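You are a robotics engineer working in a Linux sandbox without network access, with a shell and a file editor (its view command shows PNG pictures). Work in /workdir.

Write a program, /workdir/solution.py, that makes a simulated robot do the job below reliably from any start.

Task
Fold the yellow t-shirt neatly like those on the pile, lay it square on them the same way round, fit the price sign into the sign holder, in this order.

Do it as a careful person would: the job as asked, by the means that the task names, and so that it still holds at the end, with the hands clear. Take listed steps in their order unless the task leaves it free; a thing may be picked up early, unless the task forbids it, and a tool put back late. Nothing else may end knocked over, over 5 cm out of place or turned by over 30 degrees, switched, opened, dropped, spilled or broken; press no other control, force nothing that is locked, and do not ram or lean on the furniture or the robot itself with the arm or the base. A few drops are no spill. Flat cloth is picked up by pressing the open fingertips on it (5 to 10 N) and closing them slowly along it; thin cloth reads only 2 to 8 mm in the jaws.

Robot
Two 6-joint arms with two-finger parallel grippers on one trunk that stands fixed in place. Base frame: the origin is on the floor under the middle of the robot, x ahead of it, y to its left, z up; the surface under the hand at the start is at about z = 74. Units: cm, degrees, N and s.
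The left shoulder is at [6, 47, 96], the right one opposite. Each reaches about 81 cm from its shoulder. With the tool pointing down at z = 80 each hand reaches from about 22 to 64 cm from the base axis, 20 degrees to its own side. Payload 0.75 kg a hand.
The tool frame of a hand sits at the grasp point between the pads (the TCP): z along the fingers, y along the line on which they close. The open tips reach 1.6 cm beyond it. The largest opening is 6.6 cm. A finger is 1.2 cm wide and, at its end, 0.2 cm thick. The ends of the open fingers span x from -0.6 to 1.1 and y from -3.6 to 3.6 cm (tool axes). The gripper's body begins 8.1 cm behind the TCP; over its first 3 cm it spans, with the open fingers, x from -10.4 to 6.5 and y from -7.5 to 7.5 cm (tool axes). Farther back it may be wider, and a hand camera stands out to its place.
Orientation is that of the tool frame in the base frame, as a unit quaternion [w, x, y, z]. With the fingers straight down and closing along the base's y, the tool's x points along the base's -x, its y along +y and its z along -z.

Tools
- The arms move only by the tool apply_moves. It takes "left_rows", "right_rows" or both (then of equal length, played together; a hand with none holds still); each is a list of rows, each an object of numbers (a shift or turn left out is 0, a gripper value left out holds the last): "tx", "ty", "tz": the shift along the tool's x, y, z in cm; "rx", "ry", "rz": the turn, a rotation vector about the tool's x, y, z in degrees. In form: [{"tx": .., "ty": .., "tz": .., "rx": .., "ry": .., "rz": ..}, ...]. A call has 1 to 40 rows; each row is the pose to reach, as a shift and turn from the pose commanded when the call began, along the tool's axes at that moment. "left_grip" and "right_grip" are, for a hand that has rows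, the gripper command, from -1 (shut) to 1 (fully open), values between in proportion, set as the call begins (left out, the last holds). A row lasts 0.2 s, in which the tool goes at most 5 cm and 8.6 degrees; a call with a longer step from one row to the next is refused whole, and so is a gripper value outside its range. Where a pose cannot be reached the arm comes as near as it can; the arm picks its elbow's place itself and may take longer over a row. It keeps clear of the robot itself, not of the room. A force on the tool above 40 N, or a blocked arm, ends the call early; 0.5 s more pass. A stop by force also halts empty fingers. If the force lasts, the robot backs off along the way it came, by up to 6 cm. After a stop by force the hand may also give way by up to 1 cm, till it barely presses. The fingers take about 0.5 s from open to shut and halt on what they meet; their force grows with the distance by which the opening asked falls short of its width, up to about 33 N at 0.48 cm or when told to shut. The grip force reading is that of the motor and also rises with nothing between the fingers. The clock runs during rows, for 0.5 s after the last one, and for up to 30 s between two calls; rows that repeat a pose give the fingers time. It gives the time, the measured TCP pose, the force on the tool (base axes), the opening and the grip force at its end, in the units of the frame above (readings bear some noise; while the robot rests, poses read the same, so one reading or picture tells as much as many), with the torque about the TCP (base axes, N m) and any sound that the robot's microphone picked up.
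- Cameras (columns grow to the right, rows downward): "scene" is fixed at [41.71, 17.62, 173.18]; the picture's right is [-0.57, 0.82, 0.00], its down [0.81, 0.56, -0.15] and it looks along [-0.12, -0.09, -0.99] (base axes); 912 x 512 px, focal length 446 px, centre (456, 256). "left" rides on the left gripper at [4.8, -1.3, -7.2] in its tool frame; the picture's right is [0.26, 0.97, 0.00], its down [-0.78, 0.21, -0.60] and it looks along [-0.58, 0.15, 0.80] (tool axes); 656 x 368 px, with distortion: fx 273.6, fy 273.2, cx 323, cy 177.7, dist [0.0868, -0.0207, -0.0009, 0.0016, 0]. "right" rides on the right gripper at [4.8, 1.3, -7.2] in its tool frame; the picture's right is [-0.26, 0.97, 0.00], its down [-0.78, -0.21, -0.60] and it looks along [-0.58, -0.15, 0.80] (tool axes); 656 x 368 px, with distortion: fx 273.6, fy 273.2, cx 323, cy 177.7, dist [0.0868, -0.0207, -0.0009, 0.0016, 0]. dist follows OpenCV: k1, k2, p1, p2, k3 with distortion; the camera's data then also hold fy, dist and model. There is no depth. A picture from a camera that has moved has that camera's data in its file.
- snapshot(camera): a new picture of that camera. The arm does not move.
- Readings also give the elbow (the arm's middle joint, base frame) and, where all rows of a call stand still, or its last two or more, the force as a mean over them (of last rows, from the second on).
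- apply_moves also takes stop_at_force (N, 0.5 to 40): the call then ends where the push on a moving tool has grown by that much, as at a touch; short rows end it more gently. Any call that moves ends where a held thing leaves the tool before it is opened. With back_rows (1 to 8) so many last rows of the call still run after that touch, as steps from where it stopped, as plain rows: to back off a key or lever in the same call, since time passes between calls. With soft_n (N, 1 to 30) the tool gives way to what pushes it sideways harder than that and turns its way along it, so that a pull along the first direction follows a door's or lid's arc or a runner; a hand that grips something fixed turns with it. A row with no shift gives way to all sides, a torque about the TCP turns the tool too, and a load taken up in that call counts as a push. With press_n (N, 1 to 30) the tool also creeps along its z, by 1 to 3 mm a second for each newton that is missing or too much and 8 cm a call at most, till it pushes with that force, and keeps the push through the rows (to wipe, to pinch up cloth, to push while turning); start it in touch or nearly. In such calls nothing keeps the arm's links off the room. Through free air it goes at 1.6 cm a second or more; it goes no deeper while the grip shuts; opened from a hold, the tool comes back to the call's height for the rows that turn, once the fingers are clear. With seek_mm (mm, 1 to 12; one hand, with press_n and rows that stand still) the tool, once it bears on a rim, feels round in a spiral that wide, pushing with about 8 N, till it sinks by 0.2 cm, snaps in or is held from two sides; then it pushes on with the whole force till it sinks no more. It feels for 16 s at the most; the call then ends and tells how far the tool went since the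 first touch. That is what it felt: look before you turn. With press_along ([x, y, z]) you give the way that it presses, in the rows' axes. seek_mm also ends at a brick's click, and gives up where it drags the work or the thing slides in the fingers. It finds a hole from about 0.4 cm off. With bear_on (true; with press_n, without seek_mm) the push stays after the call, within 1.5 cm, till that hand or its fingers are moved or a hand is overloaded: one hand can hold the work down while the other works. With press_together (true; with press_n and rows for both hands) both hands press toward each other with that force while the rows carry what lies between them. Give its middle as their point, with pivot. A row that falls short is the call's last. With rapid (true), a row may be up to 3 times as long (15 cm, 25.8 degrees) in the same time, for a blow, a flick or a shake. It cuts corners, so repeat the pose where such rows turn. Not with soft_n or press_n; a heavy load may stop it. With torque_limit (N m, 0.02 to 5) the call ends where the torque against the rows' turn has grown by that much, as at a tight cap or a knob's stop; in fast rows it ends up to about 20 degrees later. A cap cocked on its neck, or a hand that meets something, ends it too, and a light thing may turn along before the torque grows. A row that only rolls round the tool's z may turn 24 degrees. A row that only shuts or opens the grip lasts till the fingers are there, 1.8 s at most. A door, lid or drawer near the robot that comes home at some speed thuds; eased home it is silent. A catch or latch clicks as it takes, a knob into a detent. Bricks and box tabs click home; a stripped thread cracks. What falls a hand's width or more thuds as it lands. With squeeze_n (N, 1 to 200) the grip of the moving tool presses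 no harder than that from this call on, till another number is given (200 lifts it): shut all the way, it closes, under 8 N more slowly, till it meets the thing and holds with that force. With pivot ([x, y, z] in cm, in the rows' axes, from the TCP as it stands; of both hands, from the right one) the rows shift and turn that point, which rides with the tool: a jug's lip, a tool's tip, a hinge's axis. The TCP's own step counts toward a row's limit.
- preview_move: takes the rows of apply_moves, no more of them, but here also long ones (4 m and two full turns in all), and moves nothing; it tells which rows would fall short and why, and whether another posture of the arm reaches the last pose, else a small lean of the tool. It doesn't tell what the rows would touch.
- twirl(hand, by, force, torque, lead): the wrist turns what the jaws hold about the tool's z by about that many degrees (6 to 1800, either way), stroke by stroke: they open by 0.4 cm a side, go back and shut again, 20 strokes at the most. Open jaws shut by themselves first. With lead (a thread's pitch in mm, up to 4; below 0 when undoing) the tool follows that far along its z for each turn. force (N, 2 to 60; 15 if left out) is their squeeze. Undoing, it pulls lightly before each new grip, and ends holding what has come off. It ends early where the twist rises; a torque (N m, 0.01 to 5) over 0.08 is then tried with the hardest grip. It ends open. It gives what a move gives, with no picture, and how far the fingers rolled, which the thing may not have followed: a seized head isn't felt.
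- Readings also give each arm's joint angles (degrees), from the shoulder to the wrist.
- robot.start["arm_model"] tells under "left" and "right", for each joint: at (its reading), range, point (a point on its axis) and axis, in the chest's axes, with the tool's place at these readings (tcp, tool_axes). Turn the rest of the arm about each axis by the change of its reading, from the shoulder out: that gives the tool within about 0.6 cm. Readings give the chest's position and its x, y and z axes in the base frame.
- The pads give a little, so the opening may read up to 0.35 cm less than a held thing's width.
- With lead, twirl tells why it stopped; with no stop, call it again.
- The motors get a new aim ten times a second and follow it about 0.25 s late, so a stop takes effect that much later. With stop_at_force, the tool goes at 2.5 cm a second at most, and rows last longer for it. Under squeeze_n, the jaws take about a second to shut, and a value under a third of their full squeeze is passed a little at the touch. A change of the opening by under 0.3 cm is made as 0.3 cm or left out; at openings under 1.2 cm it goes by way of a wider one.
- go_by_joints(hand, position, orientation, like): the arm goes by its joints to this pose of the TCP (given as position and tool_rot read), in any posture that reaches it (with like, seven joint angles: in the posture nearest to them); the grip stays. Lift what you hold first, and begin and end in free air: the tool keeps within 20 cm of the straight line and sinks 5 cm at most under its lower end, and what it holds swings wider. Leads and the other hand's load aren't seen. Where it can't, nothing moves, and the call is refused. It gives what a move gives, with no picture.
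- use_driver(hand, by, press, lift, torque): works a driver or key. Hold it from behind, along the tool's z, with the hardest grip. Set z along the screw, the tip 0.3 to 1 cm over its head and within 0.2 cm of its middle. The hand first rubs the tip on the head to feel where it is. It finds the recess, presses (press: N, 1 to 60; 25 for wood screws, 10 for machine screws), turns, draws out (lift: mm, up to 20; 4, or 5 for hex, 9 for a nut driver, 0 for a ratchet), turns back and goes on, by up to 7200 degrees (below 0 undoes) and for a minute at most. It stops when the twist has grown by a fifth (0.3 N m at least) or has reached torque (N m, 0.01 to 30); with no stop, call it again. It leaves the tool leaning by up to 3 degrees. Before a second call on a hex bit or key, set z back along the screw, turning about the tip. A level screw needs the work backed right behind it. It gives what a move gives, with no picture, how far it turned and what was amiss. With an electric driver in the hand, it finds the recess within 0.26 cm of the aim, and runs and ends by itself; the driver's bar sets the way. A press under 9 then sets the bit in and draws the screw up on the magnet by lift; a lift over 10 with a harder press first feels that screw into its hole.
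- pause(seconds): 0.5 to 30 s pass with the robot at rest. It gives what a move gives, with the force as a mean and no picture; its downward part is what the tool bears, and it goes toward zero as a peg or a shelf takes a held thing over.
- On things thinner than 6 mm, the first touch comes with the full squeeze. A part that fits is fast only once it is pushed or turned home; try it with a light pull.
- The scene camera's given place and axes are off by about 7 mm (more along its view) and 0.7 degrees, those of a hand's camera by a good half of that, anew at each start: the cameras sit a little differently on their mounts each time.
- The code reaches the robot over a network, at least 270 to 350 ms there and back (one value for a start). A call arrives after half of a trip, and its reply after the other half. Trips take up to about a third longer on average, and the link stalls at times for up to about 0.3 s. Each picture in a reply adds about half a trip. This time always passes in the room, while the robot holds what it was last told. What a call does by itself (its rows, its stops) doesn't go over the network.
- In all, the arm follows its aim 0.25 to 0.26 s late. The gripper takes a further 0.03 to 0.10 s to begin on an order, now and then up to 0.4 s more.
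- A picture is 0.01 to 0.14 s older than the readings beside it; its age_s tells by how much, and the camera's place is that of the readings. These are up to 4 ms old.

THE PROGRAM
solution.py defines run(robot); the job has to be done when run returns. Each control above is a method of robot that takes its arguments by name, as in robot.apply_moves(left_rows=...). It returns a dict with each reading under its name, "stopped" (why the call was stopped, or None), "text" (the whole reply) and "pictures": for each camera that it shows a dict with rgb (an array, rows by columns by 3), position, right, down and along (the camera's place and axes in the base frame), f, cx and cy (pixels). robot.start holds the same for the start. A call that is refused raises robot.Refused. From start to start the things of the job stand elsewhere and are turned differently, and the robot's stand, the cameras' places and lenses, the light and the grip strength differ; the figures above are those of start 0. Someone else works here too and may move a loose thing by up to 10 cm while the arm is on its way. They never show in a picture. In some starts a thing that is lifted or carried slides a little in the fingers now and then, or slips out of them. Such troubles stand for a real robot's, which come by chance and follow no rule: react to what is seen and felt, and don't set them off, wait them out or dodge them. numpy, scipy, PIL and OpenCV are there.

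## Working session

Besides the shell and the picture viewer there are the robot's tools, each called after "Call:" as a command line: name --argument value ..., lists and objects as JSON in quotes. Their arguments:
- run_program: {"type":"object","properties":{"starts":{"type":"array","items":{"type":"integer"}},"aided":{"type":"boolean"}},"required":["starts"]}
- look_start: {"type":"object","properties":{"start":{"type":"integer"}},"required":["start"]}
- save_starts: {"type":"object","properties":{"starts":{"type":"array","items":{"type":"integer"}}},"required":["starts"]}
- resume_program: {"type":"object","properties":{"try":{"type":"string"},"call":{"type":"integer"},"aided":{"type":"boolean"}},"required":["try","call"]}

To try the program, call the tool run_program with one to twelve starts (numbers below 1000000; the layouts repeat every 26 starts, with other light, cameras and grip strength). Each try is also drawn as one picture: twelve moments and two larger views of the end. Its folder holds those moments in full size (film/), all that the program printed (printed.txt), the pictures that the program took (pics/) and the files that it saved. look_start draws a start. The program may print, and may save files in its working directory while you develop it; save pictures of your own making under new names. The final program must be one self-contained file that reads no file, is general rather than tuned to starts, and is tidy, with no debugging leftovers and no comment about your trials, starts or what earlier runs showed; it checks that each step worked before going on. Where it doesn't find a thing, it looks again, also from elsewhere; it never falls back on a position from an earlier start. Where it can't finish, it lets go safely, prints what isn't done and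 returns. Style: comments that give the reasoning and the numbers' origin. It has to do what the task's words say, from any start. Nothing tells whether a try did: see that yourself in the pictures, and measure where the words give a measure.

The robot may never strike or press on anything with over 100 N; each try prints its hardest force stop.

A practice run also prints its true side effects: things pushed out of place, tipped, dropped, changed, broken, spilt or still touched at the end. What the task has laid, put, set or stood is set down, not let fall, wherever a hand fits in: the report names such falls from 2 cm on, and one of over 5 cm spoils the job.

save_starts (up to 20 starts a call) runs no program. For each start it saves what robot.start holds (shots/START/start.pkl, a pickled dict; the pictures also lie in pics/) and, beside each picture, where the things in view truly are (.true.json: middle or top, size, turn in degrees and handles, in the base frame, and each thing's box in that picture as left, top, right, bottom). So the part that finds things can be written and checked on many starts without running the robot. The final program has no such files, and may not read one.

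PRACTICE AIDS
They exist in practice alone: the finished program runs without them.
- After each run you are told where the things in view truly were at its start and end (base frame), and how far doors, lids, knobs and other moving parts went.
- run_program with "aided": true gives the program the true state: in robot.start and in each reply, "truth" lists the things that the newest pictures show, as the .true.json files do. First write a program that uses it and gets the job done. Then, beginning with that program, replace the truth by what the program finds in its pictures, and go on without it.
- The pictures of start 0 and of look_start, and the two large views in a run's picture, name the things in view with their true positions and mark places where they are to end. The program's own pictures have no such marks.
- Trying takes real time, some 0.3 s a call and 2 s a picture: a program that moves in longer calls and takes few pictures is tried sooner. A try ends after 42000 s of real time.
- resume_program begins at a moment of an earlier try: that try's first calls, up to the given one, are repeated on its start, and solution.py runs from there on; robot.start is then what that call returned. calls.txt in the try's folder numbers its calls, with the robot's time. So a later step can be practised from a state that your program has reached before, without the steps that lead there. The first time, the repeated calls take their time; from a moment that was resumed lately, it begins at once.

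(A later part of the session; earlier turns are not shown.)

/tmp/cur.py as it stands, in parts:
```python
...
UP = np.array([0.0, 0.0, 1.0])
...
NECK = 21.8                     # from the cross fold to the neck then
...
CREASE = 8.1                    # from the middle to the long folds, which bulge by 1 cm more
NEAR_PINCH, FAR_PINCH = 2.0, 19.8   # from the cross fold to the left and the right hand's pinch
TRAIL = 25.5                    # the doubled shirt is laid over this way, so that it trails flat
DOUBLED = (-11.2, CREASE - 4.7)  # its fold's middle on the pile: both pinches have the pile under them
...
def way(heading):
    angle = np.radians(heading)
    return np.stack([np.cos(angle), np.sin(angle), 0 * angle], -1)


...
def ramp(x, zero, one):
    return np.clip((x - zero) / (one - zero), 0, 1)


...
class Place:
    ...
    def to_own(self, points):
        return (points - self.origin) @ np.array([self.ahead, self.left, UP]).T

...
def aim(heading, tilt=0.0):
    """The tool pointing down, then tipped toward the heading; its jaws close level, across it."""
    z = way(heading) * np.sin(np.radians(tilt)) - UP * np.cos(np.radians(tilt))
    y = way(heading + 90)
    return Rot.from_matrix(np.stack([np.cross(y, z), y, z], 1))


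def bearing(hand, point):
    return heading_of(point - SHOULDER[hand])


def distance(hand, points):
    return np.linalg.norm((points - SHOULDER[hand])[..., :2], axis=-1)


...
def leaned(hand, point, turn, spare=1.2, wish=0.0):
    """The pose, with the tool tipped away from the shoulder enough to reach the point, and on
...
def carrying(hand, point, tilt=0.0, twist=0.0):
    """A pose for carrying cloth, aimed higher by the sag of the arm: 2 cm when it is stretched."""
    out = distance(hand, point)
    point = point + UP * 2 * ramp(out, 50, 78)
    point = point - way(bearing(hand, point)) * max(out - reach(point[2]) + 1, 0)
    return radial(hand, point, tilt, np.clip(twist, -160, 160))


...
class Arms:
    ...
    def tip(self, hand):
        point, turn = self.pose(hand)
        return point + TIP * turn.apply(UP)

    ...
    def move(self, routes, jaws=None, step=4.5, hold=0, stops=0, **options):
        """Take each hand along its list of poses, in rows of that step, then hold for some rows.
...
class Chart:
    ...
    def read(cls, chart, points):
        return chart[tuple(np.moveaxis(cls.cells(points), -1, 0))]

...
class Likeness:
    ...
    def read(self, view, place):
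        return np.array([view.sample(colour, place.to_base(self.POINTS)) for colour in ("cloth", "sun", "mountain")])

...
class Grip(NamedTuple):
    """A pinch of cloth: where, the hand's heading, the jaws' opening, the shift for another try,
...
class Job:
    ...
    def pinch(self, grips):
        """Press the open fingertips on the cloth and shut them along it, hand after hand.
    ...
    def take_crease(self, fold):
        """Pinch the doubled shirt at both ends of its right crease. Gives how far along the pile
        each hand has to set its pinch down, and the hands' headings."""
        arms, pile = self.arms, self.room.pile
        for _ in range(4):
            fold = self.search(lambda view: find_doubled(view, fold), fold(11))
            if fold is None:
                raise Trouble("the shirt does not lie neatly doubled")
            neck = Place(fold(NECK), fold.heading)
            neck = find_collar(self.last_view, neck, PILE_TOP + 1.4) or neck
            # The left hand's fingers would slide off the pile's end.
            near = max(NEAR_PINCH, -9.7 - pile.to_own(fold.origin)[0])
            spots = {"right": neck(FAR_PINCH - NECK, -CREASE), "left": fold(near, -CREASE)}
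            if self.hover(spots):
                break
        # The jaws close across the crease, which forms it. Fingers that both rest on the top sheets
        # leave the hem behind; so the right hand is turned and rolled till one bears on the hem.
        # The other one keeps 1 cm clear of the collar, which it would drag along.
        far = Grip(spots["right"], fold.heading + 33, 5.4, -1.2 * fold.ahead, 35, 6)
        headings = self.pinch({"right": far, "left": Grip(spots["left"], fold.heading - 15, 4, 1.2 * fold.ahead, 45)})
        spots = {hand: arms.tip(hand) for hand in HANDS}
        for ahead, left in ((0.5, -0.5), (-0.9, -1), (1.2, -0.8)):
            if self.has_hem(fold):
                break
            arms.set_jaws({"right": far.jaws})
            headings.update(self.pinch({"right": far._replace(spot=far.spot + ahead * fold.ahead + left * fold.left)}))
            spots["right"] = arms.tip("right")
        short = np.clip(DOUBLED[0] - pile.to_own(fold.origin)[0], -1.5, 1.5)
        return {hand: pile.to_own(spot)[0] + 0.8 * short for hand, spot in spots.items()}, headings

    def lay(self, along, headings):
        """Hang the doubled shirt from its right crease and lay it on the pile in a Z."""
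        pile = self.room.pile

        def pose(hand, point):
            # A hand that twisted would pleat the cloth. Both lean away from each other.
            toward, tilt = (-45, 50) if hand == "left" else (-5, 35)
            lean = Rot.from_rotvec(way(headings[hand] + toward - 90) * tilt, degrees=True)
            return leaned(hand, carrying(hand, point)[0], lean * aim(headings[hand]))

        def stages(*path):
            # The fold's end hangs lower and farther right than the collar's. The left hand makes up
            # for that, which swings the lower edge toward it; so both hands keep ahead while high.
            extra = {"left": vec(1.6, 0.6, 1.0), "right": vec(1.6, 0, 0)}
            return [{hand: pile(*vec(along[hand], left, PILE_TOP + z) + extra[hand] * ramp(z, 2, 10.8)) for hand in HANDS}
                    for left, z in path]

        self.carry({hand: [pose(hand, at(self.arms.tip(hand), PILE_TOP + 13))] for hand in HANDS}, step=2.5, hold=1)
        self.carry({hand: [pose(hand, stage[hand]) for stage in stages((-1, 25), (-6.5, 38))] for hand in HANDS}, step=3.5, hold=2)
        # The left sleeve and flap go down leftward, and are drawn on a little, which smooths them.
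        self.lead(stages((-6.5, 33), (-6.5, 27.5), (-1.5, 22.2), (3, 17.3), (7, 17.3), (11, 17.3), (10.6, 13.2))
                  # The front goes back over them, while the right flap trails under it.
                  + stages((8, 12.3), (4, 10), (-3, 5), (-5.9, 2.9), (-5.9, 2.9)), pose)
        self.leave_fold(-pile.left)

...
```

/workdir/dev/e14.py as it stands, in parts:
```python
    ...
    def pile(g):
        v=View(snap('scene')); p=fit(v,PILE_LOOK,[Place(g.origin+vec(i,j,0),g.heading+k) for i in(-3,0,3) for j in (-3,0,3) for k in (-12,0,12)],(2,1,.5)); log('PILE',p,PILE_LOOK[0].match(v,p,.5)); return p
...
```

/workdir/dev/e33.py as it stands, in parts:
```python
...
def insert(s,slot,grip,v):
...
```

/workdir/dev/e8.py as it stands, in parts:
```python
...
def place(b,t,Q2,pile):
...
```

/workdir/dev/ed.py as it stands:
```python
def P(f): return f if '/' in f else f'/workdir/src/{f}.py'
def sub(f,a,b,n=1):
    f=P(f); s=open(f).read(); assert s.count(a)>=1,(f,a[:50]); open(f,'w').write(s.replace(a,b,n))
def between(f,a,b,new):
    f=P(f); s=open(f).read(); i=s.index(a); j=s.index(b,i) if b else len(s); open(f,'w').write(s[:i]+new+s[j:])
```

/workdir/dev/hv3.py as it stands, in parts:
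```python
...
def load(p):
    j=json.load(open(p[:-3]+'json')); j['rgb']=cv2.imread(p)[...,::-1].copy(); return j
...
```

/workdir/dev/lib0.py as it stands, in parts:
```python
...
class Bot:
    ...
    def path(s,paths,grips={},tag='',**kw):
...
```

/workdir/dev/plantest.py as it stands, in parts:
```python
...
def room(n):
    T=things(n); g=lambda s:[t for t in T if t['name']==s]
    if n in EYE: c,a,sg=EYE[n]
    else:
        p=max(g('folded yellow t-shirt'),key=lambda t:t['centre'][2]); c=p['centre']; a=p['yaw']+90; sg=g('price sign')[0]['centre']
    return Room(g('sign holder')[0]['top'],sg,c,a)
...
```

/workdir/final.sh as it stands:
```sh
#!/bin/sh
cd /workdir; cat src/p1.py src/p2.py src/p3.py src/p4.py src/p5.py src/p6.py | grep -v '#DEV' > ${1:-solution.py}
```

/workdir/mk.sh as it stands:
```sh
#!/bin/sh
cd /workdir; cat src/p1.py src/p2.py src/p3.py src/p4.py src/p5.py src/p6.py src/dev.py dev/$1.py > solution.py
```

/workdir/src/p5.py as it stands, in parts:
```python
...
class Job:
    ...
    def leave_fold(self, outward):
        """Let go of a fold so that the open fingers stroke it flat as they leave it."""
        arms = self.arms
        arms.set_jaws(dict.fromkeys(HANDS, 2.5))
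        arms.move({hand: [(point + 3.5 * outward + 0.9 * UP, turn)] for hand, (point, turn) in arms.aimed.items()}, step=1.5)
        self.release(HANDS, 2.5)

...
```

```bash
cd /workdir && cat dev/np.py; python3 dev/np.py 036 038 039 040 043 | cut -c1-200
```

```text
import glob,re,sys
def nums(s): return [float(x) for x in re.findall(r'-?\d+\.?\d*',s)]
rows=[]
for f in sorted(sum([glob.glob(f'runs/{r}_*/log.txt') for r in sys.argv[1:]],[])):
    L=open(f).read().split('\n')
    for i,l in enumerate(L):
        if l.startswith('HELD AT'):
            gl=[x for x in L[:i] if x.startswith('GRIP left')]; gr=[x for x in L[:i] if x.startswith('GRIP right')]
            d=[k for k,x in enumerate(L[:i]) if x.startswith('DOUBLED PLAN')][-1]
            sl=[x for x in L[:d] if x.startswith('GRIP left')][-1]; sr=[x for x in L[:d] if x.startswith('GRIP right')][-1]
            nl=len([x for x in L[d:i] if x.startswith('GRIP left')])
            db=[x for x in L[d:i] if x.startswith('DOUBLED (')][-1]
            rel=[x for x in L[i:] if x.startswith('   REL')]
            pk=[x for x in L[i:] if x.startswith('PACKET')]
            h=nums(l.split('{')[0])+[0]*9
            print(f[5:8],f[14:-8].ljust(3),'seam %.2f %.2f'%(nums(sl)[-2],nums(sr)[-2]),'near %.2f x%d far %.2f'%(nums(gl[-1])[-2],nl,nums(gr[-1])[-2]),'at %.1f %.1f z%.1f pile %.1f %.1f'%(*h[:3],*h[6:8]),'dbl',nums(db)[6:9],nums(rel[0])[10:] if rel else '')
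            break
036 54  seam 0.42 0.16 near 0.35 x1 far 0.38 at 4.8 -7.9 z79.5 pile 0.0 0.0 dbl [-2.72, 1.29, -3.75] [-9.1, -6.3, 10.8, -6.0, 10.2, 8.8, -13.2, 9.0, 81.8]
036 60  seam 0.30 0.29 near 0.30 x1 far 0.43 at 4.2 -7.8 z78.7 pile 0.0 0.0 dbl [-2.27, 0.86, 7.16] [-10.5, -7.6, 10.2, -5.2, 9.8, 9.4, -13.0, 9.0, 82.8]
036 70  seam 0.40 0.20 near 0.23 x1 far 0.43 at 4.0 -7.9 z78.8 pile 0.0 0.0 dbl [-1.92, -1.46, -8.79] [-9.4, -6.5, 12.8, -5.4, 12.1, 9.5, -10.7, 3.8, 82.3]
036 79  seam 0.31 0.31 near 0.26 x2 far 0.40 at 6.6 -7.8 z78.4 pile 0.0 0.0 dbl [-3.37, 1.06, 2.67] [-9.9, -8.3, 10.0, -7.3, 9.4, 8.1, -10.2, 7.3, 83.4]
036 80  seam 0.27 0.31 near 0.35 x1 far 0.39 at 3.5 -7.8 z79.6 pile 0.0 0.0 dbl [-1.29, 1.39, 1.02] [-9.9, -6.8, 10.7, -6.1, 11.1, 7.2, -10.2, 8.2, 82.2]
036 81  seam 0.30 0.25 near 0.25 x1 far 0.38 at 5.0 -7.9 z79.4 pile 0.0 0.0 dbl [-2.81, 1.73, 6.27] [-9.7, -7.4, 10.4, -6.6, 9.6, 7.7, -12.8, 7.1, 82.8]
036 86  seam 0.40 0.32 near 0.32 x1 far 0.32 at 2.6 -7.9 z78.8 pile 0.0 0.0 dbl [-0.65, 1.77, 5.31] [-9.2, -8.5, 10.4, -5.3, 10.3, 6.7, -9.3, 8.9, 83.3]
036 91  seam 0.25 0.34 near 0.28 x1 far 0.43 at 3.5 -7.8 z79.3 pile 0.0 0.0 dbl [-1.52, -0.45, -4.1] [-10.3, -7.7, 9.9, -8.0, 10.5, 6.3, -9.4, 4.7, 83.5]
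036 94  seam 0.37 0.31 near 0.51 x1 far 0.41 at 2.2 -8.3 z79.5 pile 0.0 0.0 dbl [-0.52, 1.83, 1.94] [-10.4, -7.1, 9.0, -7.8, 9.0, 8.4, -12.4, 7.5, 82.8]
038 104 seam 0.30 0.34 near 0.19 x1 far 0.38 at 3.0 -8.0 z78.8 pile 0.0 0.0 dbl [-1.62, 1.12, 1.56] [-10.6, -6.5, 9.8, -5.8, 10.5, 8.5, -11.3, 7.8, 82.3]
038 107 seam 0.27 0.29 near 0.29 x1 far 0.40 at 4.2 -8.1 z79.1 pile 0.0 0.0 dbl [-2.33, 1.75, 5.2] [-11.2, -7.2, 8.6, -7.5, 9.5, 8.5, -13.1, 7.7, 82.2]
038 112 seam 0.34 0.23 near 0.32 x1 far 0.40 at 2.8 -8.0 z78.7 pile 0.0 0.0 dbl [-0.68, 0.84, -0.38] [-9.3, -8.4, 8.5, -7.2, 7.3, 9.5, -13.0, 9.8, 83.4]
038 117 seam 0.19 0.30 near 0.22 x1 far 0.42 at 2.3 -7.7 z79.2 pile 0.0 0.0 dbl [-0.5, 1.11, -4.57] [-10.3, -6.2, 9.4, -6.6, 10.1, 8.8, -9.9, 6.3, 83.5]
038 120 seam 0.27 0.34 near 0.29 x1 far 0.43 at 2.4 -8.0 z79.4 pile 0.0 0.0 dbl [-0.61, 0.38, -1.52] [-10.5, -5.9, 8.8, -6.7, 7.7, 8.6, -13.1, 8.3, 82.0]
038 123 seam 0.20 0.30 near 0.23 x1 far 0.53 at 3.1 -7.9 z79.3 pile 0.0 0.0 dbl [-0.98, 3.14, -2.37] [-10.7, -4.6, 9.3, -6.7, 12.3, 6.2, -9.1, 8.1, 82.5]
038 127 seam 0.24 0.33 near 0.21 x1 far 0.35 at 3.3 -8.0 z78.5 pile 0.0 0.0 dbl [-1.21, -0.47, -1.94] [-10.1, -6.9, 10.3, -6.4, 11.6, 8.6, -11.4, 9.2, 82.3]
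038 129 seam 0.24 0.31 near 0.31 x1 far 0.37 at 3.2 -8.0 z78.7 pile 0.0 0.0 dbl [-1.27, 0.82, 1.69] [-9.7, -7.3, 11.1, -4.8, 9.8, 10.3, -11.4, 10.1, 82.9]
038 135 seam 0.34 0.27 near 0.29 x1 far 0.45 at 2.3 -7.8 z79.2 pile 0.0 0.0 dbl [-0.16, 1.46, -0.21] [-10.9, -5.9, 8.4, -6.8, 7.8, 10.2, -12.7, 7.2, 82.8]
039 107 seam 0.27 0.32 near 0.34 x1 far 0.29 at 3.5 -8.5 z79.2 pile -8.9 -3.6 dbl [-1.42, 1.13, 2.01] [-10.2, -7.1, 9.9, -6.7, 8.8, 7.9, -12.7, 7.9, 82.3]
039 112 seam 0.32 0.27 near 0.32 x1 far 0.32 at 2.7 -8.6 z78.7 pile -9.2 -3.2 dbl [-0.66, 1.67, -0.02] [-9.1, -8.5, 8.4, -7.5, 8.2, 10.1, -13.4, 7.4, 82.8]
039 117 seam 0.32 0.29 near 0.38 x1 far 0.35 at 2.4 -8.2 z79.4 pile -9.4 -3.3 dbl [-0.27, 1.3, -3.6] [-9.9, -8.0, 8.5, -9.4, 8.3, 9.4, -11.3, 6.4, 82.3]
039 120 seam 0.21 0.24 near 0.21 x1 far 0.31 at 2.4 -8.5 z79.5 pile -8.9 -3.4 dbl [0.02, 1.44, -1.37] [-10.0, -6.9, 12.5, -5.3, 12.0, 8.8, -9.1, 7.0, 82.5]
039 121 seam 0.29 0.29 near 0.23 x1 far 0.27 at 2.5 -8.5 z79.0 pile -9.6 -4.8 dbl [-0.71, 0.08, -2.73] [-10.1, -8.4, 8.5, -7.9, 8.9, 10.7, -11.7, 10.2, 82.6]
039 122 seam 0.31 0.29 near 0.26 x1 far 0.43 at 3.5 -8.8 z78.9 pile -9.4 -5.1 dbl [-1.53, 0.09, -1.7] [-10.6, -7.8, 9.1, -8.8, 10.7, 10.0, -9.6, 11.5, 82.1]
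039 123 seam 0.20 0.28 near 0.23 x1 far 0.38 at 3.7 -8.5 z79.3 pile -9.4 -3.7 dbl [-1.73, 1.22, -1.36] [-10.7, -7.3, 11.9, -5.2, 11.9, 7.8, -11.9, 8.4, 82.4]
039 125 seam 0.32 0.29 near 0.42 x1 far 0.34 at 2.3 -8.6 z79.0 pile -9.0 -3.0 dbl [0.06, 1.97, -1.63] [-11.2, -7.1, 8.4, -8.2, 6.7, 10.1, -13.5, 8.8, 83.5]
039 127 seam 0.19 0.33 near 0.32 x1 far 0.36 at 2.9 -8.3 z78.5 pile -9.1 -4.5 dbl [-0.77, 0.14, 0.21] [-9.8, -9.1, 9.7, -7.9, 9.9, 10.8, -12.0, 8.5, 82.5]
039 135 seam 0.34 0.18 near 0.23 x1 far 0.29 at 2.2 -8.6 z79.1 pile -9.2 -4.4 dbl [-0.17, 0.5, -0.29] [-11.4, -5.5, 10.6, -6.1, 7.9, 10.1, -8.6, 9.7, 82.6]
040 108 seam 0.32 0.32 near 0.25 x1 far 0.27 at 2.8 -8.4 z79.4 pile -9.7 -4.5 dbl [-1.04, 0.56, -3.01] [-10.7, -7.0, 9.9, -6.8, 9.7, 8.6, -11.8, 7.1, 82.3]
040 110 seam 0.31 0.33 near 0.29 x1 far 0.32 at 3.2 -8.2 z79.7 pile -9.7 -5.4 dbl [-1.31, -0.41, -4.23] [-10.3, -7.4, 9.1, -8.4, 7.9, 7.9, -13.0, 4.8, 81.9]
040 112 seam 0.32 0.27 near 0.19 x1 far 0.38 at 2.4 -8.3 z78.7 pile -9.5 -4.0 dbl [-0.4, 0.99, -3.72] [-9.1, -7.2, 10.4, -6.2, 7.8, 8.8, -12.9, 7.2, 82.2]
040 113 seam 0.28 0.32 near 0.28 x1 far 0.42 at 2.9 -8.1 z79.0 pile -8.7 -3.6 dbl [-0.37, 1.11, -0.31] [-9.0, -8.4, 9.8, -8.6, 9.8, 10.1, -11.8, 7.9, 83.4]
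040 117 seam 0.30 0.30 near 0.37 x1 far 0.42 at 2.6 -8.0 z79.4 pile -9.6 -3.2 dbl [-0.65, 1.48, -3.66] [-10.2, -6.8, 9.2, -6.3, 9.4, 10.3, -11.3, 7.9, 82.2]
040 118 seam 0.29 0.32 near 0.32 x1 far 0.28 at 2.6 -8.2 z79.3 pile -9.3 -3.2 dbl [-0.81, 1.6, 0.39] [-10.5, -6.1, 8.7, -7.8, 7.2, 10.8, -13.3, 8.9, 82.1]
040 119 seam 0.33 0.22 near 0.26 x1 far 0.33 at 2.4 -8.2 z78.8 pile -9.1 -2.9 dbl [-0.53, 1.84, 1.91] [-9.0, -7.3, 8.5, -7.6, 10.9, 9.1, -10.8, 7.4, 82.9]
040 122 seam 0.31 0.22 near 0.31 x1 far 0.38 at 2.9 -8.2 z78.9 pile -9.0 -3.7 dbl [-0.84, 1.05, 1.11] [-9.9, -7.0, 9.2, -7.6, 10.0, 10.1, -11.6, 8.3, 82.5]
040 123 seam 0.25 0.30 near 0.33 x1 far 0.28 at 3.3 -8.4 z79.4 pile -9.5 -2.9 dbl [-1.53, 2.12, -1.07] [-9.5, -7.6, 9.1, -7.4, 6.2, 8.1, -14.1, 5.4, 82.0]
040 124 seam 0.34 0.38 near 0.34 x1 far 0.41 at 2.7 -8.1 z79.4 pile -9.3 -3.2 dbl [-0.69, 1.55, -2.39] [-8.6, -8.6, 9.4, -9.2, 7.0, 9.5, -13.0, 6.9, 83.0]
040 126 seam 0.26 0.29 near 0.20 x1 far 0.26 at 2.4 -8.0 z79.0 pile -9.3 -3.9 dbl [-0.02, 0.82, -4.76] [-9.3, -7.8, 9.4, -7.1, 10.7, 9.7, -11.6, 7.5, 83.0]
040 135 seam 0.32 0.24 near 0.32 x1 far 0.39 at 2.2 -8.4 z79.3 pile -8.9 -4.3 dbl [0.08, 0.61, -0.11] [-10.9, -5.8, 9.1, -6.7, 8.5, 9.9, -12.7, 6.3, 82.2]
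043 157 seam 0.34 0.31 near 0.34 x2 far 0.26 at 5.7 -8.2 z78.4 pile -8.0 -3.9 dbl [-2.51, 0.93, -0.36] [-7.7, -9.1, 12.0, -7.3, 12.6, 7.7, -10.2, 9.1, 82.6]
043 158 seam 0.23 0.29 near 0.29 x1 far 0.33 at 2.5 -8.4 z79.8 pile -9.3 -5.5 dbl [-0.22, -0.37, -4.43] [-9.6, -8.3, 8.8, -10.0, 8.8, 9.2, -12.4, 8.5, 81.6]
043 160 seam 0.34 0.31 near 0.41 x1 far 0.31 at 2.2 -8.6 z79.4 pile -8.8 -3.8 dbl [-0.16, 1.29, 4.21] [-11.0, -8.2, 8.1, -11.0, 9.4, 9.0, -10.7, 8.3, 81.3]
043 161 seam 0.27 0.21 near 0.30 x1 far 0.27 at 2.7 -8.1 z79.2 pile -9.2 -3.3 dbl [-0.61, 1.49, -1.9] [-10.4, -8.1, 8.6, -8.8, 9.4, 9.8, -11.4, 6.6, 81.9]
043 169 seam 0.34 0.30 near 0.29 x1 far 0.40 at 2.4 -8.0 z79.3 pile -9.7 -3.1 dbl [-0.58, 1.61, -2.77] [-9.5, -8.6, 10.1, -9.0, 11.0, 8.6, -10.2, 7.3, 82.1]
043 172 seam 0.29 0.35 near 0.29 x1 far 0.31 at 2.4 -8.4 z79.6 pile -8.6 -5.5 dbl [0.18, -0.54, 0.49] [-10.1, -6.9, 10.1, -6.7, 9.9, 8.1, -11.3, 8.5, 82.2]
043 173 seam 0.30 0.32 near 0.32 x1 far 0.38 at 2.7 -7.7 z79.0 pile -8.8 -5.0 dbl [-0.08, -0.58, -2.44] [-9.7, -8.0, 9.3, -8.2, 9.2, 11.4, -11.6, 8.8, 82.3]
043 174 seam 0.29 0.20 near 0.16 x2 far 0.53 at 3.4 -8.2 z78.1 pile -8.9 -2.5 dbl [-0.63, 2.44, -5.29] [-8.2, -7.6, 9.0, -9.0, 11.8, 9.4, -10.1, 6.4, 82.2]
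043 175 seam 0.32 0.21 near 0.29 x1 far 0.36 at 1.8 -8.5 z79.3 pile -9.5 -3.3 dbl [0.19, 1.9, -3.72] [-9.8, -8.4, 7.5, -9.7, 8.6, 8.8, -12.8, 9.2, 81.8]
043 180 seam 0.26 0.30 near 0.20 x1 far 0.40 at 2.4 -8.2 z79.1 pile -9.5 -2.7 dbl [-0.83, 2.01, 1.53] [-9.0, -6.8, 10.1, -8.1, 13.7, 6.4, -9.0, 5.1, 83.4]
043 181 seam 0.32 0.28 near 0.24 x1 far 0.44 at 2.1 -7.9 z78.6 pile -9.6 -3.2 dbl [-0.36, 1.28, -1.41] 
043 199 seam 0.35 0.30 near 0.19 x1 far 0.38 at 1.8 -8.2 z78.2 pile -9.6 -3.7 dbl [-0.26, 1.11, 0.29] [-10.2, -7.3, 11.2, -5.2, 10.4, 10.0, -11.0, 7.2, 81.9]
```

```bash
cd /workdir && python3 - <<'E'
import sys; sys.path.insert(0,'dev')
from ed import *
sub('p5','''        def pose(hand, point):
            # A hand that twisted would pleat the cloth. Both lean away from each other.
            toward, tilt = (-45, 50) if hand == "left" else (-5, 35)
            lean = Rot.from_rotvec(way(headings[hand] + toward - 90) * tilt, degrees=True)
            return leaned(hand, carrying(hand, point)[0], lean * aim(headings[hand]))
''','''        # A hand that twisted would pleat the cloth. Both only lean, away from each other; the left
        # one keeps the nearer to its arm's plane the more the arm is stretched, lest the forearm roll over.
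        aside = 6 + 30 * ramp(distance("left", near), 72, 60)
        leans = {"left": 50 * way(max(headings["left"] - 45, bearing("left", near) - aside) - 90),
                 "right": 35 * way(headings["right"] - 5 - 90)}

        def pose(hand, point):
            return leaned(hand, carrying(hand, point)[0], Rot.from_rotvec(leans[hand], degrees=True) * aim(headings[hand]))
''')
sub('p5','''        pile = self.room.pile

        # A hand that''','''        pile, near = self.room.pile, self.arms.tip("left")
        # A hand that''')
sub('p5','''        headings = self.pinch({"right": far, "left": Grip(spots["left"], fold.heading - 15, 4, 1.2 * fold.ahead, 45)})
''','''        # A thin hold at the fold lets the lower half sag into a pleat.
        near = Grip(spots["left"], fold.heading - 15, 4, 0.6 * fold.ahead, 45, thick=0.235)
        headings = self.pinch({"right": far, "left": near})
''')
sub('p5','''            near = max(NEAR_PINCH, -9.7 - pile.to_own(fold.origin)[0])
            spots = {"right": neck(FAR_PINCH - NECK, -CREASE), "left": fold(near, -CREASE)}
''','''            inset = max(NEAR_PINCH, -9.7 - pile.to_own(fold.origin)[0])
            spots = {"right": neck(FAR_PINCH - NECK, -CREASE), "left": fold(inset, -CREASE)}
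''')
sub('p1','NEAR_PINCH, FAR_PINCH = 2.0, 19.8','NEAR_PINCH, FAR_PINCH = 2.4, 19.8')
sub('p5','''        short = np.clip(DOUBLED[0] - pile.to_own(fold.origin)[0], -1.5, 1.5)
        return {hand: pile.to_own(spot)[0] + 0.8 * short for hand, spot in spots.items()}, headings
''','''        # The doubled shirt lies about 0.5 cm short of its place.
        return {hand: pile.to_own(spot)[0] + 0.5 for hand, spot in spots.items()}, headings
''')
E
./final.sh /tmp/cur.py; python3 dev/lint.py /tmp/cur.py; cat dev/mock.py; ls dev | tr '\n' ' '
```

```text
unused top set() unused methods set()
longest 144 lines 1870
"""kinematic dry run of solution.py: catches code errors and over-long rows"""
import sys,os,json,pickle,runpy,copy,numpy as np
from scipy.spatial.transform import Rotation as Rot
class Refused(Exception): pass
class Mock:
    Refused=Refused
    def __init__(s,n):
        s.start=pickle.load(open(f'/workdir/shots/{n}/start.pkl','rb')); T={}
        for c in ('scene','left','right'):
            for t in json.load(open(f'/workdir/shots/{n}/pics/000_{c}.true.json'))['things']: T[(t['name'],str(t.get('centre')))]=t
        import glob; sys.path.insert(0,'/workdir/dev'); from tops import load
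        for d in sorted(glob.glob(f'/workdir/runs/0[2-9][0-9]_start{n}')):
            F=sorted(glob.glob(d+'/pics/*_scene.png'))
            if int(d.split('/')[-1][:3]) in (23,24,25,26) and len(F)>1: s.start['pictures']['scene']=load(F[1])
        s.start['truth']=list(T.values()); s.st={k:v for k,v in s.start.items() if k not in('pictures','arm_model')}; s.st['text']=''
    def apply_moves(s,**k):
        st=s.st=dict(s.st); f=3 if k.get('rapid') else 1; L=set()
        for h in('left','right'):
            if h+'_rows' not in k: continue
            rows=k[h+'_rows']; assert 1<=len(rows)<=40; L.add(len(rows))
            q=st[h+'_tool_rot']; R=Rot.from_quat([*q[1:],q[0]]); t0=np.zeros(3); r0=Rot.identity()
            for r in rows:
                t=np.array([r.get(a,0) for a in('tx','ty','tz')]); rr=Rot.from_rotvec([r.get(a,0) for a in('rx','ry','rz')],degrees=True)
                assert np.linalg.norm(t-t0)<=5*f+1e-3,('step',h,t-t0); assert np.degrees((r0.inv()*rr).magnitude())<=8.6*f+1e-3,('turn',h,np.degrees((r0.inv()*rr).magnitude()))
                t0,r0=t,rr
            st[h+'_position']=np.round(np.array(st[h+'_position'])+R.apply(t0),2).tolist(); q=(R*r0).as_quat(); st[h+'_tool_rot']=[q[3],*q[:3]]
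            if h+'_grip' in k: assert -1<=k[h+'_grip']<=1; st[h+'_opening']=round(max(1.0,(k[h+'_grip']+1)*3.3),2); st[h+'_grip_force']=20*(k[h+'_grip']<-.99)
        assert len(L)==1; st['clock']=round(st['clock']+L.pop()*.2+.9,1)
        return dict(st,pictures={})
    def snapshot(s,camera): return dict(s.st,pictures={camera:s.start['pictures'][camera]})
    def go_by_joints(s,hand,position,orientation,like):
        s.st=dict(s.st); s.st[hand+'_position']=position; s.st[hand+'_tool_rot']=orientation; return dict(s.st,pictures={})
    def pause(s,seconds): return dict(s.st,pictures={})
def patch(G):
    Job,Place,fp=G['Job'],G['Place'],G['find_pile']
    G['find_flat']=lambda v,g:g; G['find_doubled']=lambda v,g:g
    G['find_pile']=lambda v,near=None: near or fp(v); G['Likeness'].find=lambda s,v,near: near; G['fit_closely']=lambda v,p,*l:(p,l[0])
    sh,fs=Job.slide_heap,Job.find_shirt
    def slide(s,m,sp,goal):
        cloth=s.find_shirt(); sh(s,m,sp,goal); r,l=sp['right'],sp['left']; s.fake=goal+Rot.from_euler('z',-100-G['heading_of'](r-l),degrees=True).apply(cloth-r)
    def find(s):
        if hasattr(s,'fake'): s.look_again(); return s.fake
        s.look_again(); return G['loose_cloth'](s.last_view,s.home)
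    Job.slide_heap,Job.find_shirt=slide,find; Job.calibrate=lambda s:None; Job.disturbed=lambda s:False
if __name__=='__main__':
    os.makedirs('/tmp/mock',exist_ok=True); os.chdir('/tmp/mock')
    for n in sys.argv[1:]:
        m=Mock(int(n)); G={}; exec(compile(open('/workdir/solution.py').read(),'solution.py','exec'),G); patch(G); G['run'](m)
        print(n,'ok',m.st['clock'],[l.strip() for l in open('log.txt') if 'REACH' in l or 'Error' in l or 'GAP' in l] if os.path.exists('log.txt') else '')
cf.py chain.py clr.py clr2.py clr3.py clr4.py clr5.py clr6.py colors.py cover.py cv.py cv2t.py d129.py dbl.py dh.py dq.py dq2.py dv.py e1.py e10.py e11.py e12.py e13.py e14.py e15.py e16.py e17.py e18.py e19.py e2.py e20.py e21.py e22.py e23.py e24.py e25.py e26.py e27.py e28.py e29.py e3.py e30.py e31.py e32.py e33.py e4.py e5.py e6.py e7.py e8.py e9.py ed.py ex.py far.py fc.py fitclear.py fl.py fp.py fq.py geo.py gs.py hang.py heaps.py hf.py hl.py hp.py hv.py hv10.py hv11.py hv12.py hv13.py hv2.py hv3.py hv4.py hv5.py hv6.py hv7.py hv8.py hv9.py hvl.py lay.py lib0.py lib1.py lib2.py lint.py lk.py mock.py mont.py np.py pin.py pk.py plan.py plantest.py pm.py pt2.py pt3.py pt4.py pt5.py reach.py rl.py rows.py s44.py s44b.py s45.py shift.py shift2.py shift3.py show.py si.py side.py sk.py sp.py sz.py tag.py tops.py un.py v1.py v10.py v11.py v12.py v13.py v14.py v15.py v16.py v17.py v18.py v19.py v2.py v20.py v3.py v4.py v5.py v6.py v7.py v8.py v9.py 
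```

```bash
cd /workdir && ./mk.sh e31; time (for n in 19 2 25 17 4 23; do rm -f /tmp/mock/log.txt; python3 dev/mock.py $n; done) 2>&1 | cut -c1-500; grep -l find_holder dev/*.py
```

```text
Not done: folding the t-shirt onto the pile; the shirt does not lie neatly folded and square on the pile.
Not done: fitting the price sign; the sign does not go into the slot.
19 ok 649.6 ['REACH 148 left -0.5', 'REACH 149 left -0.5']
Not done: folding the t-shirt onto the pile; the shirt does not lie neatly folded and square on the pile.
Not done: fitting the price sign; the sign does not go into the slot.
2 ok 639.0 ['REACH 142 left -1.1', 'REACH 143 left -1.1', 'REACH 144 left -0.0']
Not done: folding the t-shirt onto the pile; the shirt does not lie neatly folded and square on the pile.
Not done: fitting the price sign; the sign does not go into the slot.
25 ok 667.5 ['REACH 134 left -0.3', 'REACH 138 left -0.3', 'REACH 139 left -0.3', 'REACH 140 left -0.4', 'GAP 144 -0.1 4 12', 'GAP 145 -0.8 2 3', 'GAP 146 -0.3 0 4', 'GAP 151 0.9 0 2', 'REACH 158 left -2.2', 'REACH 159 left -2.2', 'REACH 160 left -1.4']
Not done: folding the t-shirt onto the pile; the shirt does not lie neatly folded and square on the pile.
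Not done: fitting the price sign; the sign does not go into the slot.
17 ok 635.9 ['REACH 116 right -1.1', 'REACH 116 left -0.9', 'REACH 117 right -1.1', 'REACH 118 right -1.1', 'REACH 119 right -1.1', 'REACH 120 left -0.9', 'REACH 121 left -0.9', 'REACH 122 left -1.0', 'REACH 123 right -0.1', 'REACH 125 left -0.1', 'REACH 140 left -2.0', 'REACH 141 left -2.0', 'REACH 142 left -1.2']
Not done: folding the t-shirt onto the pile; the shirt does not lie neatly folded and square on the pile.
Not done: fitting the price sign; the sign does not go into the slot.
4 ok 699.9 ['REACH 145 left -0.9', 'REACH 146 left -0.9', 'REACH 147 left -0.0']
Not done: folding the t-shirt onto the pile; the shirt does not lie neatly folded and square on the pile.
Not done: fitting the price sign; the sign does not go into the slot.
23 ok 665.9 []
dev/d129.py
dev/e16.py
dev/v10.py
dev/v14.py
dev/v16.py
dev/v18.py
real	3m29.832s
user	3m25.631s
sys	0m0.885s
```

```bash
cd /workdir && cat > dev/v21.py <<'E'
import pickle,json,glob
G={}; exec(open('/tmp/cur.py').read(),G); O={}; exec(open('/tmp/solution_041.py').read(),O)
import numpy as np
for d in sorted(glob.glob('shots/*'),key=lambda d:int(d[6:])):
    try: S=pickle.load(open(d+'/start.pkl','rb')); T={t['name']:t for t in json.load(open(d+'/pics/000_scene.true.json'))['things']}
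    except Exception as e: continue
    out=[]
    for M in (O,G):
        v=M['View'](S['pictures']['scene']); h=M['find_holder'](v); s=h and M['find_sign'](v,h)
        e=lambda p,n:'-' if n not in T and p is None else 'MISS' if p is None else 'X' if n not in T else '%.1f'%np.linalg.norm(p.origin[:2]-np.array(T[n].get('centre',T[n].get('top')))[:2])
        out.append((e(h,'sign holder'),e(s,'price sign')))
    if any(a!=b and not(a[0].isdigit() and b[0].isdigit() and abs(float(a)-float(b))<.4) for a,b in zip(*out)): print(d,out)
E
python3 dev/v21.py
```

```text
(no output)
```

```bash
cd /workdir && python3 - <<'E'
import sys; sys.path.insert(0,'dev')
from ed import *
sub('p5','''        arms.move({hand: [(point + 3.5 * outward + 0.9 * UP, turn)] for hand, (point, turn) in arms.aimed.items()}, step=1.5)
''','''        arms.move({hand: [leaned(hand, point + 3.5 * outward + 0.9 * UP, turn, 0)] for hand, (point, turn) in arms.aimed.items()}, step=1.5)
''')
E
./mk.sh e31; rm -f /tmp/mock/log.txt; python3 dev/mock.py 25 | cut -c1-400; grep -E "^(PLAN|SURVEY|PILE|HELD|DOUBLED)" /tmp/mock/log.txt | cut -c1-250; grep -E "^(PLAN|SURVEY|PILE)" runs/043_start181/log.txt | cut -c1-250
```

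```text
Not done: folding the t-shirt onto the pile; the shirt does not lie neatly folded and square on the pile.
Not done: fitting the price sign; the sign does not go into the slot.
25 ok 667.3 ['REACH 134 left -0.3', 'REACH 138 left -0.3', 'REACH 139 left -0.3', 'REACH 140 left -0.4', 'GAP 144 -0.1 4 12', 'GAP 145 -0.8 2 3', 'GAP 146 -0.3 0 4', 'GAP 151 0.9 0 2', 'REACH 158 left -1.7', 'REACH 159 left -1.7', 'REACH 160 left -0.8']
SURVEY (43.2 -3.3 h90.0) (46.6 -17.0 h109.7) (63.7 -0.6 h23.3) edge 34.0
PLAN 32.26 Stroke(hand='right', start=array([60.16351289, -7.60830002,  0.        ]), shift=array([-4.5, -3. ,  0. ]), heading=np.float64(36.02741091144165), pile=(59.8 -4.0 h17.9))
PILE want (59.8 -4.0 h17.9) got (59.8 -4.0 h17.9) 10.93
PLAN 25.6 Stroke(hand='right', start=array([58.29194941,  0.75353616,  0.        ]), shift=array([ 3. , -1.5,  0. ]), heading=np.float64(42.40264365937597), pile=(62.5 -5.6 h13.8))
PILE want (62.5 -5.6 h13.8) got (62.5 -5.6 h13.8) 22.2
PLAN 20.51 Stroke(hand='right', start=array([ 63.67240723, -10.45900319,   0.        ]), shift=array([-1.5,  0. ,  0. ]), heading=np.float64(32.35817658952436), pile=(61.2 -5.6 h11.3))
PILE want (61.2 -5.6 h11.3) got (61.2 -5.6 h11.3) 11.47
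PLAN 15.96 None
DOUBLED PLAN (49.5 -4.4 h11.3) (61.2 -5.6 h11.3)
HELD AT [ 2.4  -8.1  78.87] [19.81 -8.14 78.86] [-8.8  -4.7  78.87] [ 8.61 -4.74 78.86] {'right': np.float64(30.82701120167514), 'left': np.float64(-51.11917325441753)}
PILE want (60.3 -0.9 h18.5) got (60.3 -0.9 h18.5) home (63.7 -0.6 h23.3)
SURVEY (44.1 -3.8 h90.0) (47.2 -17.5 h109.3) (64.8 -1.4 h23.5) edge 35.5
PLAN 21.66 Stroke(hand='right', start=array([66.74791323, -5.94146543,  0.        ]), shift=array([-6., -9.,  0.]), heading=np.float64(34.05412622199596), pile=(59.9 -10.0 h9.3))
PILE want (59.9 -10.0 h9.3) got (64.9 -1.3 h23.3) 58.65
PLAN 18.63 Stroke(hand='right', start=array([66.85727738, -5.91246401,  0.        ]), shift=array([-6. , -4.5,  0. ]), heading=np.float64(34.02508902299735), pile=(59.9 -5.5 h11.3))
PILE want (59.9 -5.5 h11.3) got (64.9 -1.3 h23.5) 59.38
PLAN 18.92 Stroke(hand='right', start=array([66.89801778, -5.89757137,  0.        ]), shift=array([-6. , -4.5,  0. ]), heading=np.float64(34.01693684136068), pile=(59.9 -5.5 h11.5))
PILE want (59.9 -5.5 h11.5) got (65.0 -1.3 h23.0) 58.29
PLAN 24.25 Stroke(hand='right', start=array([64.14184884, -7.03113672,  0.        ]), shift=array([-7.5,  0. ,  0. ]), heading=np.float64(34.50607525439111), pile=(58.8 -1.6 h9.3))
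PILE want (58.8 -1.6 h9.3) got (58.4 -1.3 h11.8) 15.52
PLAN 19.72 Stroke(hand='right', start=array([61.82316225, -3.18258691,  0.        ]), shift=array([  1.5, -10.5,   0. ]), heading=np.float64(38.12951992896849), pile=(60.3 -11.2 h0.5))
PILE want (60.3 -11.2 h0.5) got (60.4 -11.2 h1.7) 24.24
PILE want (60.2 -4.5 h11.8) got (59.4 -4.1 h13.7) home (64.8 -1.4 h23.5)
PILE want (63.9 -3.2 h30.7) got (65.1 -0.8 h22.3) home (64.8 -1.4 h23.5)
```

```bash
cd /workdir && awk '/^PLAN/{n++} n==1||n==4' runs/043_start181/log.txt | cut -c1-260 | head -50; echo; for f in runs/0{38,39,40,43}_*/log.txt; do python3 - $f <<'E'
import sys,re,numpy as np
T=open(sys.argv[1]).read()
n=lambda s:[float(x) for x in re.findall(r'-?\d+\.?\d*',s.replace('float64',''))]
for m in re.finditer(r"^PLAN (\S+) Stroke\(hand='(\w+)'(.*)\n(?:.*\n)*?PILE want (.*)",T,re.M):
    a=n(m.group(3)); b=n(m.group(4)); sh=np.array([6,47 if m.group(2)=='left' else -47])
    print(sys.argv[1][5:17],m.group(2)[0],'d %.1f'%np.linalg.norm(a[:2]-sh),'shift',a[3:5],'miss %.1f %.1f %.0f'%(b[3]-b[0],b[4]-b[1],b[5]-b[2]),b[6:])
E
done
```

```text
PLAN 21.66 Stroke(hand='right', start=array([66.74791323, -5.94146543,  0.        ]), shift=array([-6., -9.,  0.]), heading=np.float64(34.05412622199596), pile=(59.9 -10.0 h9.3))
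[52 hover t=117.9 w=391] r [66.8 -6.2 92.2] e[-0.1 -0.4 -0.8] F[-7 -5 -2] o6.6 g0.1 q[33  0 42  0] 
  snap 53 scene ('own', [[41.9, 25.5, 74.2], [46.6, 20.5, 74.1], [47.2, 8.4, 74.1], [50.2, 30.9, 74.1]], [55.4, 13.9, 74.4], 80.4) ([64.4, -1.7], 23.0) ([64.1, -1.4], 20.0)
DISTURBED 0.0
[54 drag t=120.1 w=393] r [65.8 -6.6 81.4] e[-0.3  0.  -0.7] F[-2  0  1] o6.6 g0.2 q[ 44  10  29 -14] 
[55 drag t=121.6 w=395] r [65.9 -6.6 79.4] e[-0.4  0.  -0.6] F[-7 -4  5] o6.6 g0.0 q[ 43  12  27 -15] 
[56 drag t=123.4 w=398] r [66.2 -6.5 79.1] e[-0.1  0.1 -0.9] F[-4 -2  7] o6.6 g0.1 q[ 43  12  26 -15] 
[57 drag t=126.8 w=403] r [ 60.2 -15.4  79. ] e[ 0.5  0.4 -0. ] F[ 2  2 10] o6.6 g0.0 q[ 85 -64   5  70] 
[58 drag t=128.2 w=404] r [ 59.3 -16.2  83.1] e[-0.9 -0.8 -4. ] F[ 0 -1 -2] o6.6 g0.1 q[ 86 -24  12  27] 
[59 park t=129.4 w=406] r [ 59.8 -15.8  92. ] e[-0.4 -0.4 -4. ] F[-1  0 -2] o6.6 g0.2 q[ 80 -12  25  15] 
[60 park t=131.8 w=407] r [ 32.6 -62.  109.2] e[ 0.5 -0.2 -0.8] F[ 3 -2  2] o6.6 g0.1 q[94  0 96  1] 
  snap 61 scene ('own', [[41.9, 25.5, 74.2], [46.6, 20.5, 74.1], [47.2, 8.4, 74.1], [50.2, 30.9, 74.1]], [55.4, 13.9, 74.4], 80.4)
   FIND PILE (64.9 -1.3 h23.3) 1.0 0.7576586
PILE want (59.9 -10.0 h9.3) got (64.9 -1.3 h23.3) 58.65
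PLAN 24.25 Stroke(hand='right', start=array([64.14184884, -7.03113672,  0.        ]), shift=array([-7.5,  0. ,  0. ]), heading=np.float64(34.50607525439111), pile=(58.8 -1.6 h9.3))
[82 hover t=193.3 w=479] r [64.2 -7.3 92. ] e[-0.1 -0.4 -1. ] F[-7 -5  0] o6.6 g0.1 q[34  0 52  0] 
  snap 83 scene ('own', [[41.9, 25.5, 74.2], [46.6, 20.5, 74.1], [47.2, 8.4, 74.1], [50.2, 30.9, 74.1]], [55.4, 13.9, 74.4], 80.4) ([64.6, -1.6], 23.0) ([64.2, -1.4], 20.0)
DISTURBED 0.0
[84 drag t=195.5 w=481] r [63.4 -7.7 81.6] e[-0.2 -0.2 -0.7] F[1 2 2] o6.6 g0.0 q[ 38   8  46 -14] 
[85 drag t=197.0 w=482] r [63.5 -7.7 79.4] e[-0.4 -0.3 -0.7] F[-6 -4  4] o6.6 g0.1 q[ 38   8  45 -14] 
[86 drag t=198.8 w=486] r [63.7 -7.6 79.2] e[-0.2 -0.2 -0.9] F[-6 -2  7] o6.6 g0.0 q[ 37   9  44 -14] 
[87 drag t=202.4 w=492] r [56.7 -7.9 79. ] e[ 1.3 -0.5 -0.2] F[8 2 9] o6.52 g0.1 q[ 71 -15  25  24] 
[88 drag t=203.7 w=494] r [55.2 -7.9 83.1] e[-1.5 -0.  -3.9] F[ 0  0 -2] o6.6 g0.0 q[ 70 -11  35  19] 
[89 park t=204.9 w=495] r [55.5 -7.5 91.8] e[-1.1  0.3 -4.2] F[ 0  0 -2] o6.6 g0.0 q[62 -9 48 15] 
[90 park t=207.3 w=497] r [ 32.6 -62.  109.2] e[ 0.5 -0.2 -0.8] F[ 3 -3  1] o6.6 g0.0 q[94  0 96  0] 
  snap 91 scene ('own', [[41.9, 25.5, 74.2], [46.6, 20.5, 74.1], [47.2, 8.4, 74.1], [50.2, 30.9, 74.1]], [55.4, 13.9, 74.4], 80.4)
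   FIND PILE (58.4 -1.3 h11.8) 1.0 0.76029646
PILE want (58.8 -1.6 h9.3) got (58.4 -1.3 h11.8) 15.52

038_start104 r d 67.0 shift [3.0, -7.5] miss -0.8 0.5 -0 [0.0]
038_start107 r d 55.1 shift [-1.5, 9.0] miss 0.6 -0.6 -1 [0.18]
038_start112 r d 50.8 shift [-1.5, 6.0] miss -0.2 -0.6 2 [0.64]
038_start117 r d 67.7 shift [-1.5, -10.5] miss -0.4 1.1 0 [0.28]
038_start120 r d 66.5 shift [0.0, -3.0] miss -0.7 0.2 0 [0.0]
038_start122 l d 68.6 shift [-7.5, -13.5] miss 0.5 1.4 5 [6.27]
038_start122 r d 67.9 shift [0.0, -3.0] miss -0.5 0.6 4 [0.45]
038_start123 r d 59.4 shift [-1.5, 7.5] miss 0.0 -0.8 1 [1.27]
038_start127 r d 63.9 shift [-6.0, 3.0] miss 0.5 -0.2 2 [9.33]
038_start127 r d 69.5 shift [-3.0, 1.5] miss 0.4 -0.5 0 [0.67]
038_start129 r d 69.7 shift [-4.5, -3.0] miss 0.4 0.0 1 [12.41]
038_start129 l d 67.9 shift [1.5, 1.5] miss -0.6 -0.7 -0 [17.28]
038_start135 r d 72.0 shift [0.0, -12.0] miss -0.3 0.4 -6 [0.28]
039_start104 r d 67.0 shift [3.0, -9.0] miss -0.5 -0.1 -0 [0.0]
039_start107 r d 55.0 shift [-1.5, 9.0] miss 0.3 -0.1 -1 [0.0]
039_start112 r d 50.7 shift [-1.5, 6.0] miss -0.3 0.0 0 [0.14]
039_start117 l d 65.8 shift [-3.0, -10.5] miss 0.4 0.3 1 [0.08]
039_start120 r d 66.5 shift [0.0, -3.0] miss -0.6 -0.2 0 [0.0]
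039_start121 r d 71.4 shift [-7.5, -1.5] miss 0.6 -0.3 -5 [2.5]
039_start122 l d 68.6 shift [-7.5, -13.5] miss 0.4 0.8 4 [3.86]
039_start123 r d 59.3 shift [-1.5, 7.5] miss 0.3 -0.3 0 [0.49]
039_start125 r d 66.7 shift [1.5, -7.5] miss -0.1 -0.1 -2 [0.0]
039_start127 r d 66.6 shift [-4.5, 3.0] miss 0.0 -0.2 -0 [10.71]
039_start127 r d 66.8 shift [-3.0, 0.0] miss -0.5 -0.6 1 [0.93]
039_start129 r d 69.7 shift [-4.5, -3.0] miss -0.4 -0.1 4 [16.71]
039_start129 r d 72.9 shift [-1.5, -10.5] miss 0.3 8.0 21 [16.85]
039_start129 r d 73.1 shift [-1.5, -7.5] miss 0.5 5.5 14 [13.94]
039_start129 r d 72.9 shift [-1.5, -9.0] miss 0.9 7.3 19 [16.06]
039_start129 r d 71.3 shift [3.0, -1.5] miss -2.3 1.5 3 [16.54]
039_start135 r d 72.0 shift [0.0, -12.0] miss 0.1 0.0 -6 [0.43]
040_start108 l d 69.8 shift [-12.0, -15.0] miss -0.1 0.6 -2 [0.03]
040_start110 r d 71.4 shift [0.0, -9.0] miss -0.3 0.6 -3 [0.09]
040_start112 r d 50.7 shift [-1.5, 6.0] miss -0.3 -0.2 2 [0.13]
040_start113 r d 66.5 shift [-1.5, 1.5] miss 0.3 -0.4 3 [1.53]
040_start117 l d 65.8 shift [-3.0, -10.5] miss 0.3 0.4 1 [0.07]
040_start118 r d 65.7 shift [1.5, -6.0] miss -0.4 0.2 -0 [1.03]
040_start119 l d 70.2 shift [-12.0, -16.5] miss 0.5 0.5 0 [0.63]
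040_start122 l d 68.6 shift [-7.5, -13.5] miss 0.2 0.9 6 [3.71]
040_start123 r d 59.4 shift [-1.5, 7.5] miss 0.2 -0.3 -0 [0.54]
040_start124 r d 69.8 shift [-7.5, -3.0] miss 0.2 -0.4 0 [0.42]
040_start126 r d 68.9 shift [-3.0, 0.0] miss -0.3 -0.5 -0 [0.54]
040_start135 r d 72.0 shift [0.0, -12.0] miss -0.1 0.0 -6 [0.21]
043_start157 r d 68.4 shift [-1.5, -1.5] miss -0.6 0.1 4 [0.91]
043_start158 r d 49.9 shift [-6.0, 6.0] miss 0.1 0.0 2 [0.28]
043_start160 l d 69.1 shift [-9.0, -16.5] miss 0.4 0.4 3 [1.46]
043_start161 r d 71.6 shift [-3.0, -13.5] miss 0.4 -0.3 -4 [0.0]
043_start169 l d 65.2 shift [-4.5, -10.5] miss 0.0 0.2 3 [0.0]
043_start172 r d 66.4 shift [0.0, -3.0] miss -0.1 -0.4 5 [0.0]
043_start173 r d 69.6 shift [-7.5, -4.5] miss 0.8 -0.2 1 [0.63]
043_start174 l d 67.8 shift [-6.0, -15.0] miss 0.3 0.8 1 [9.81]
043_start174 r d 68.3 shift [-3.0, 0.0] miss 0.0 -0.3 2 [0.35]
043_start175 r d 59.8 shift [-1.5, 7.5] miss 0.2 -0.3 -1 [0.57]
043_start180 l d 63.8 shift [0.0, -10.5] miss 0.2 0.5 -1 [0.42]
043_start181 r d 73.3 shift [-6.0, -9.0] miss 5.0 8.7 14 [58.65]
043_start181 r d 73.4 shift [-6.0, -4.5] miss 5.0 4.2 12 [59.38]
043_start181 r d 73.5 shift [-6.0, -4.5] miss 5.1 4.2 12 [58.29]
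043_start181 r d 70.6 shift [-7.5, 0.0] miss -0.4 0.3 2 [15.52]
043_start181 r d 71.0 shift [1.5, -10.5] miss 0.1 0.0 1 [24.24]
043_start199 r d 70.2 shift [-7.5, -4.5] miss -0.1 0.1 -2 [0.65]
```

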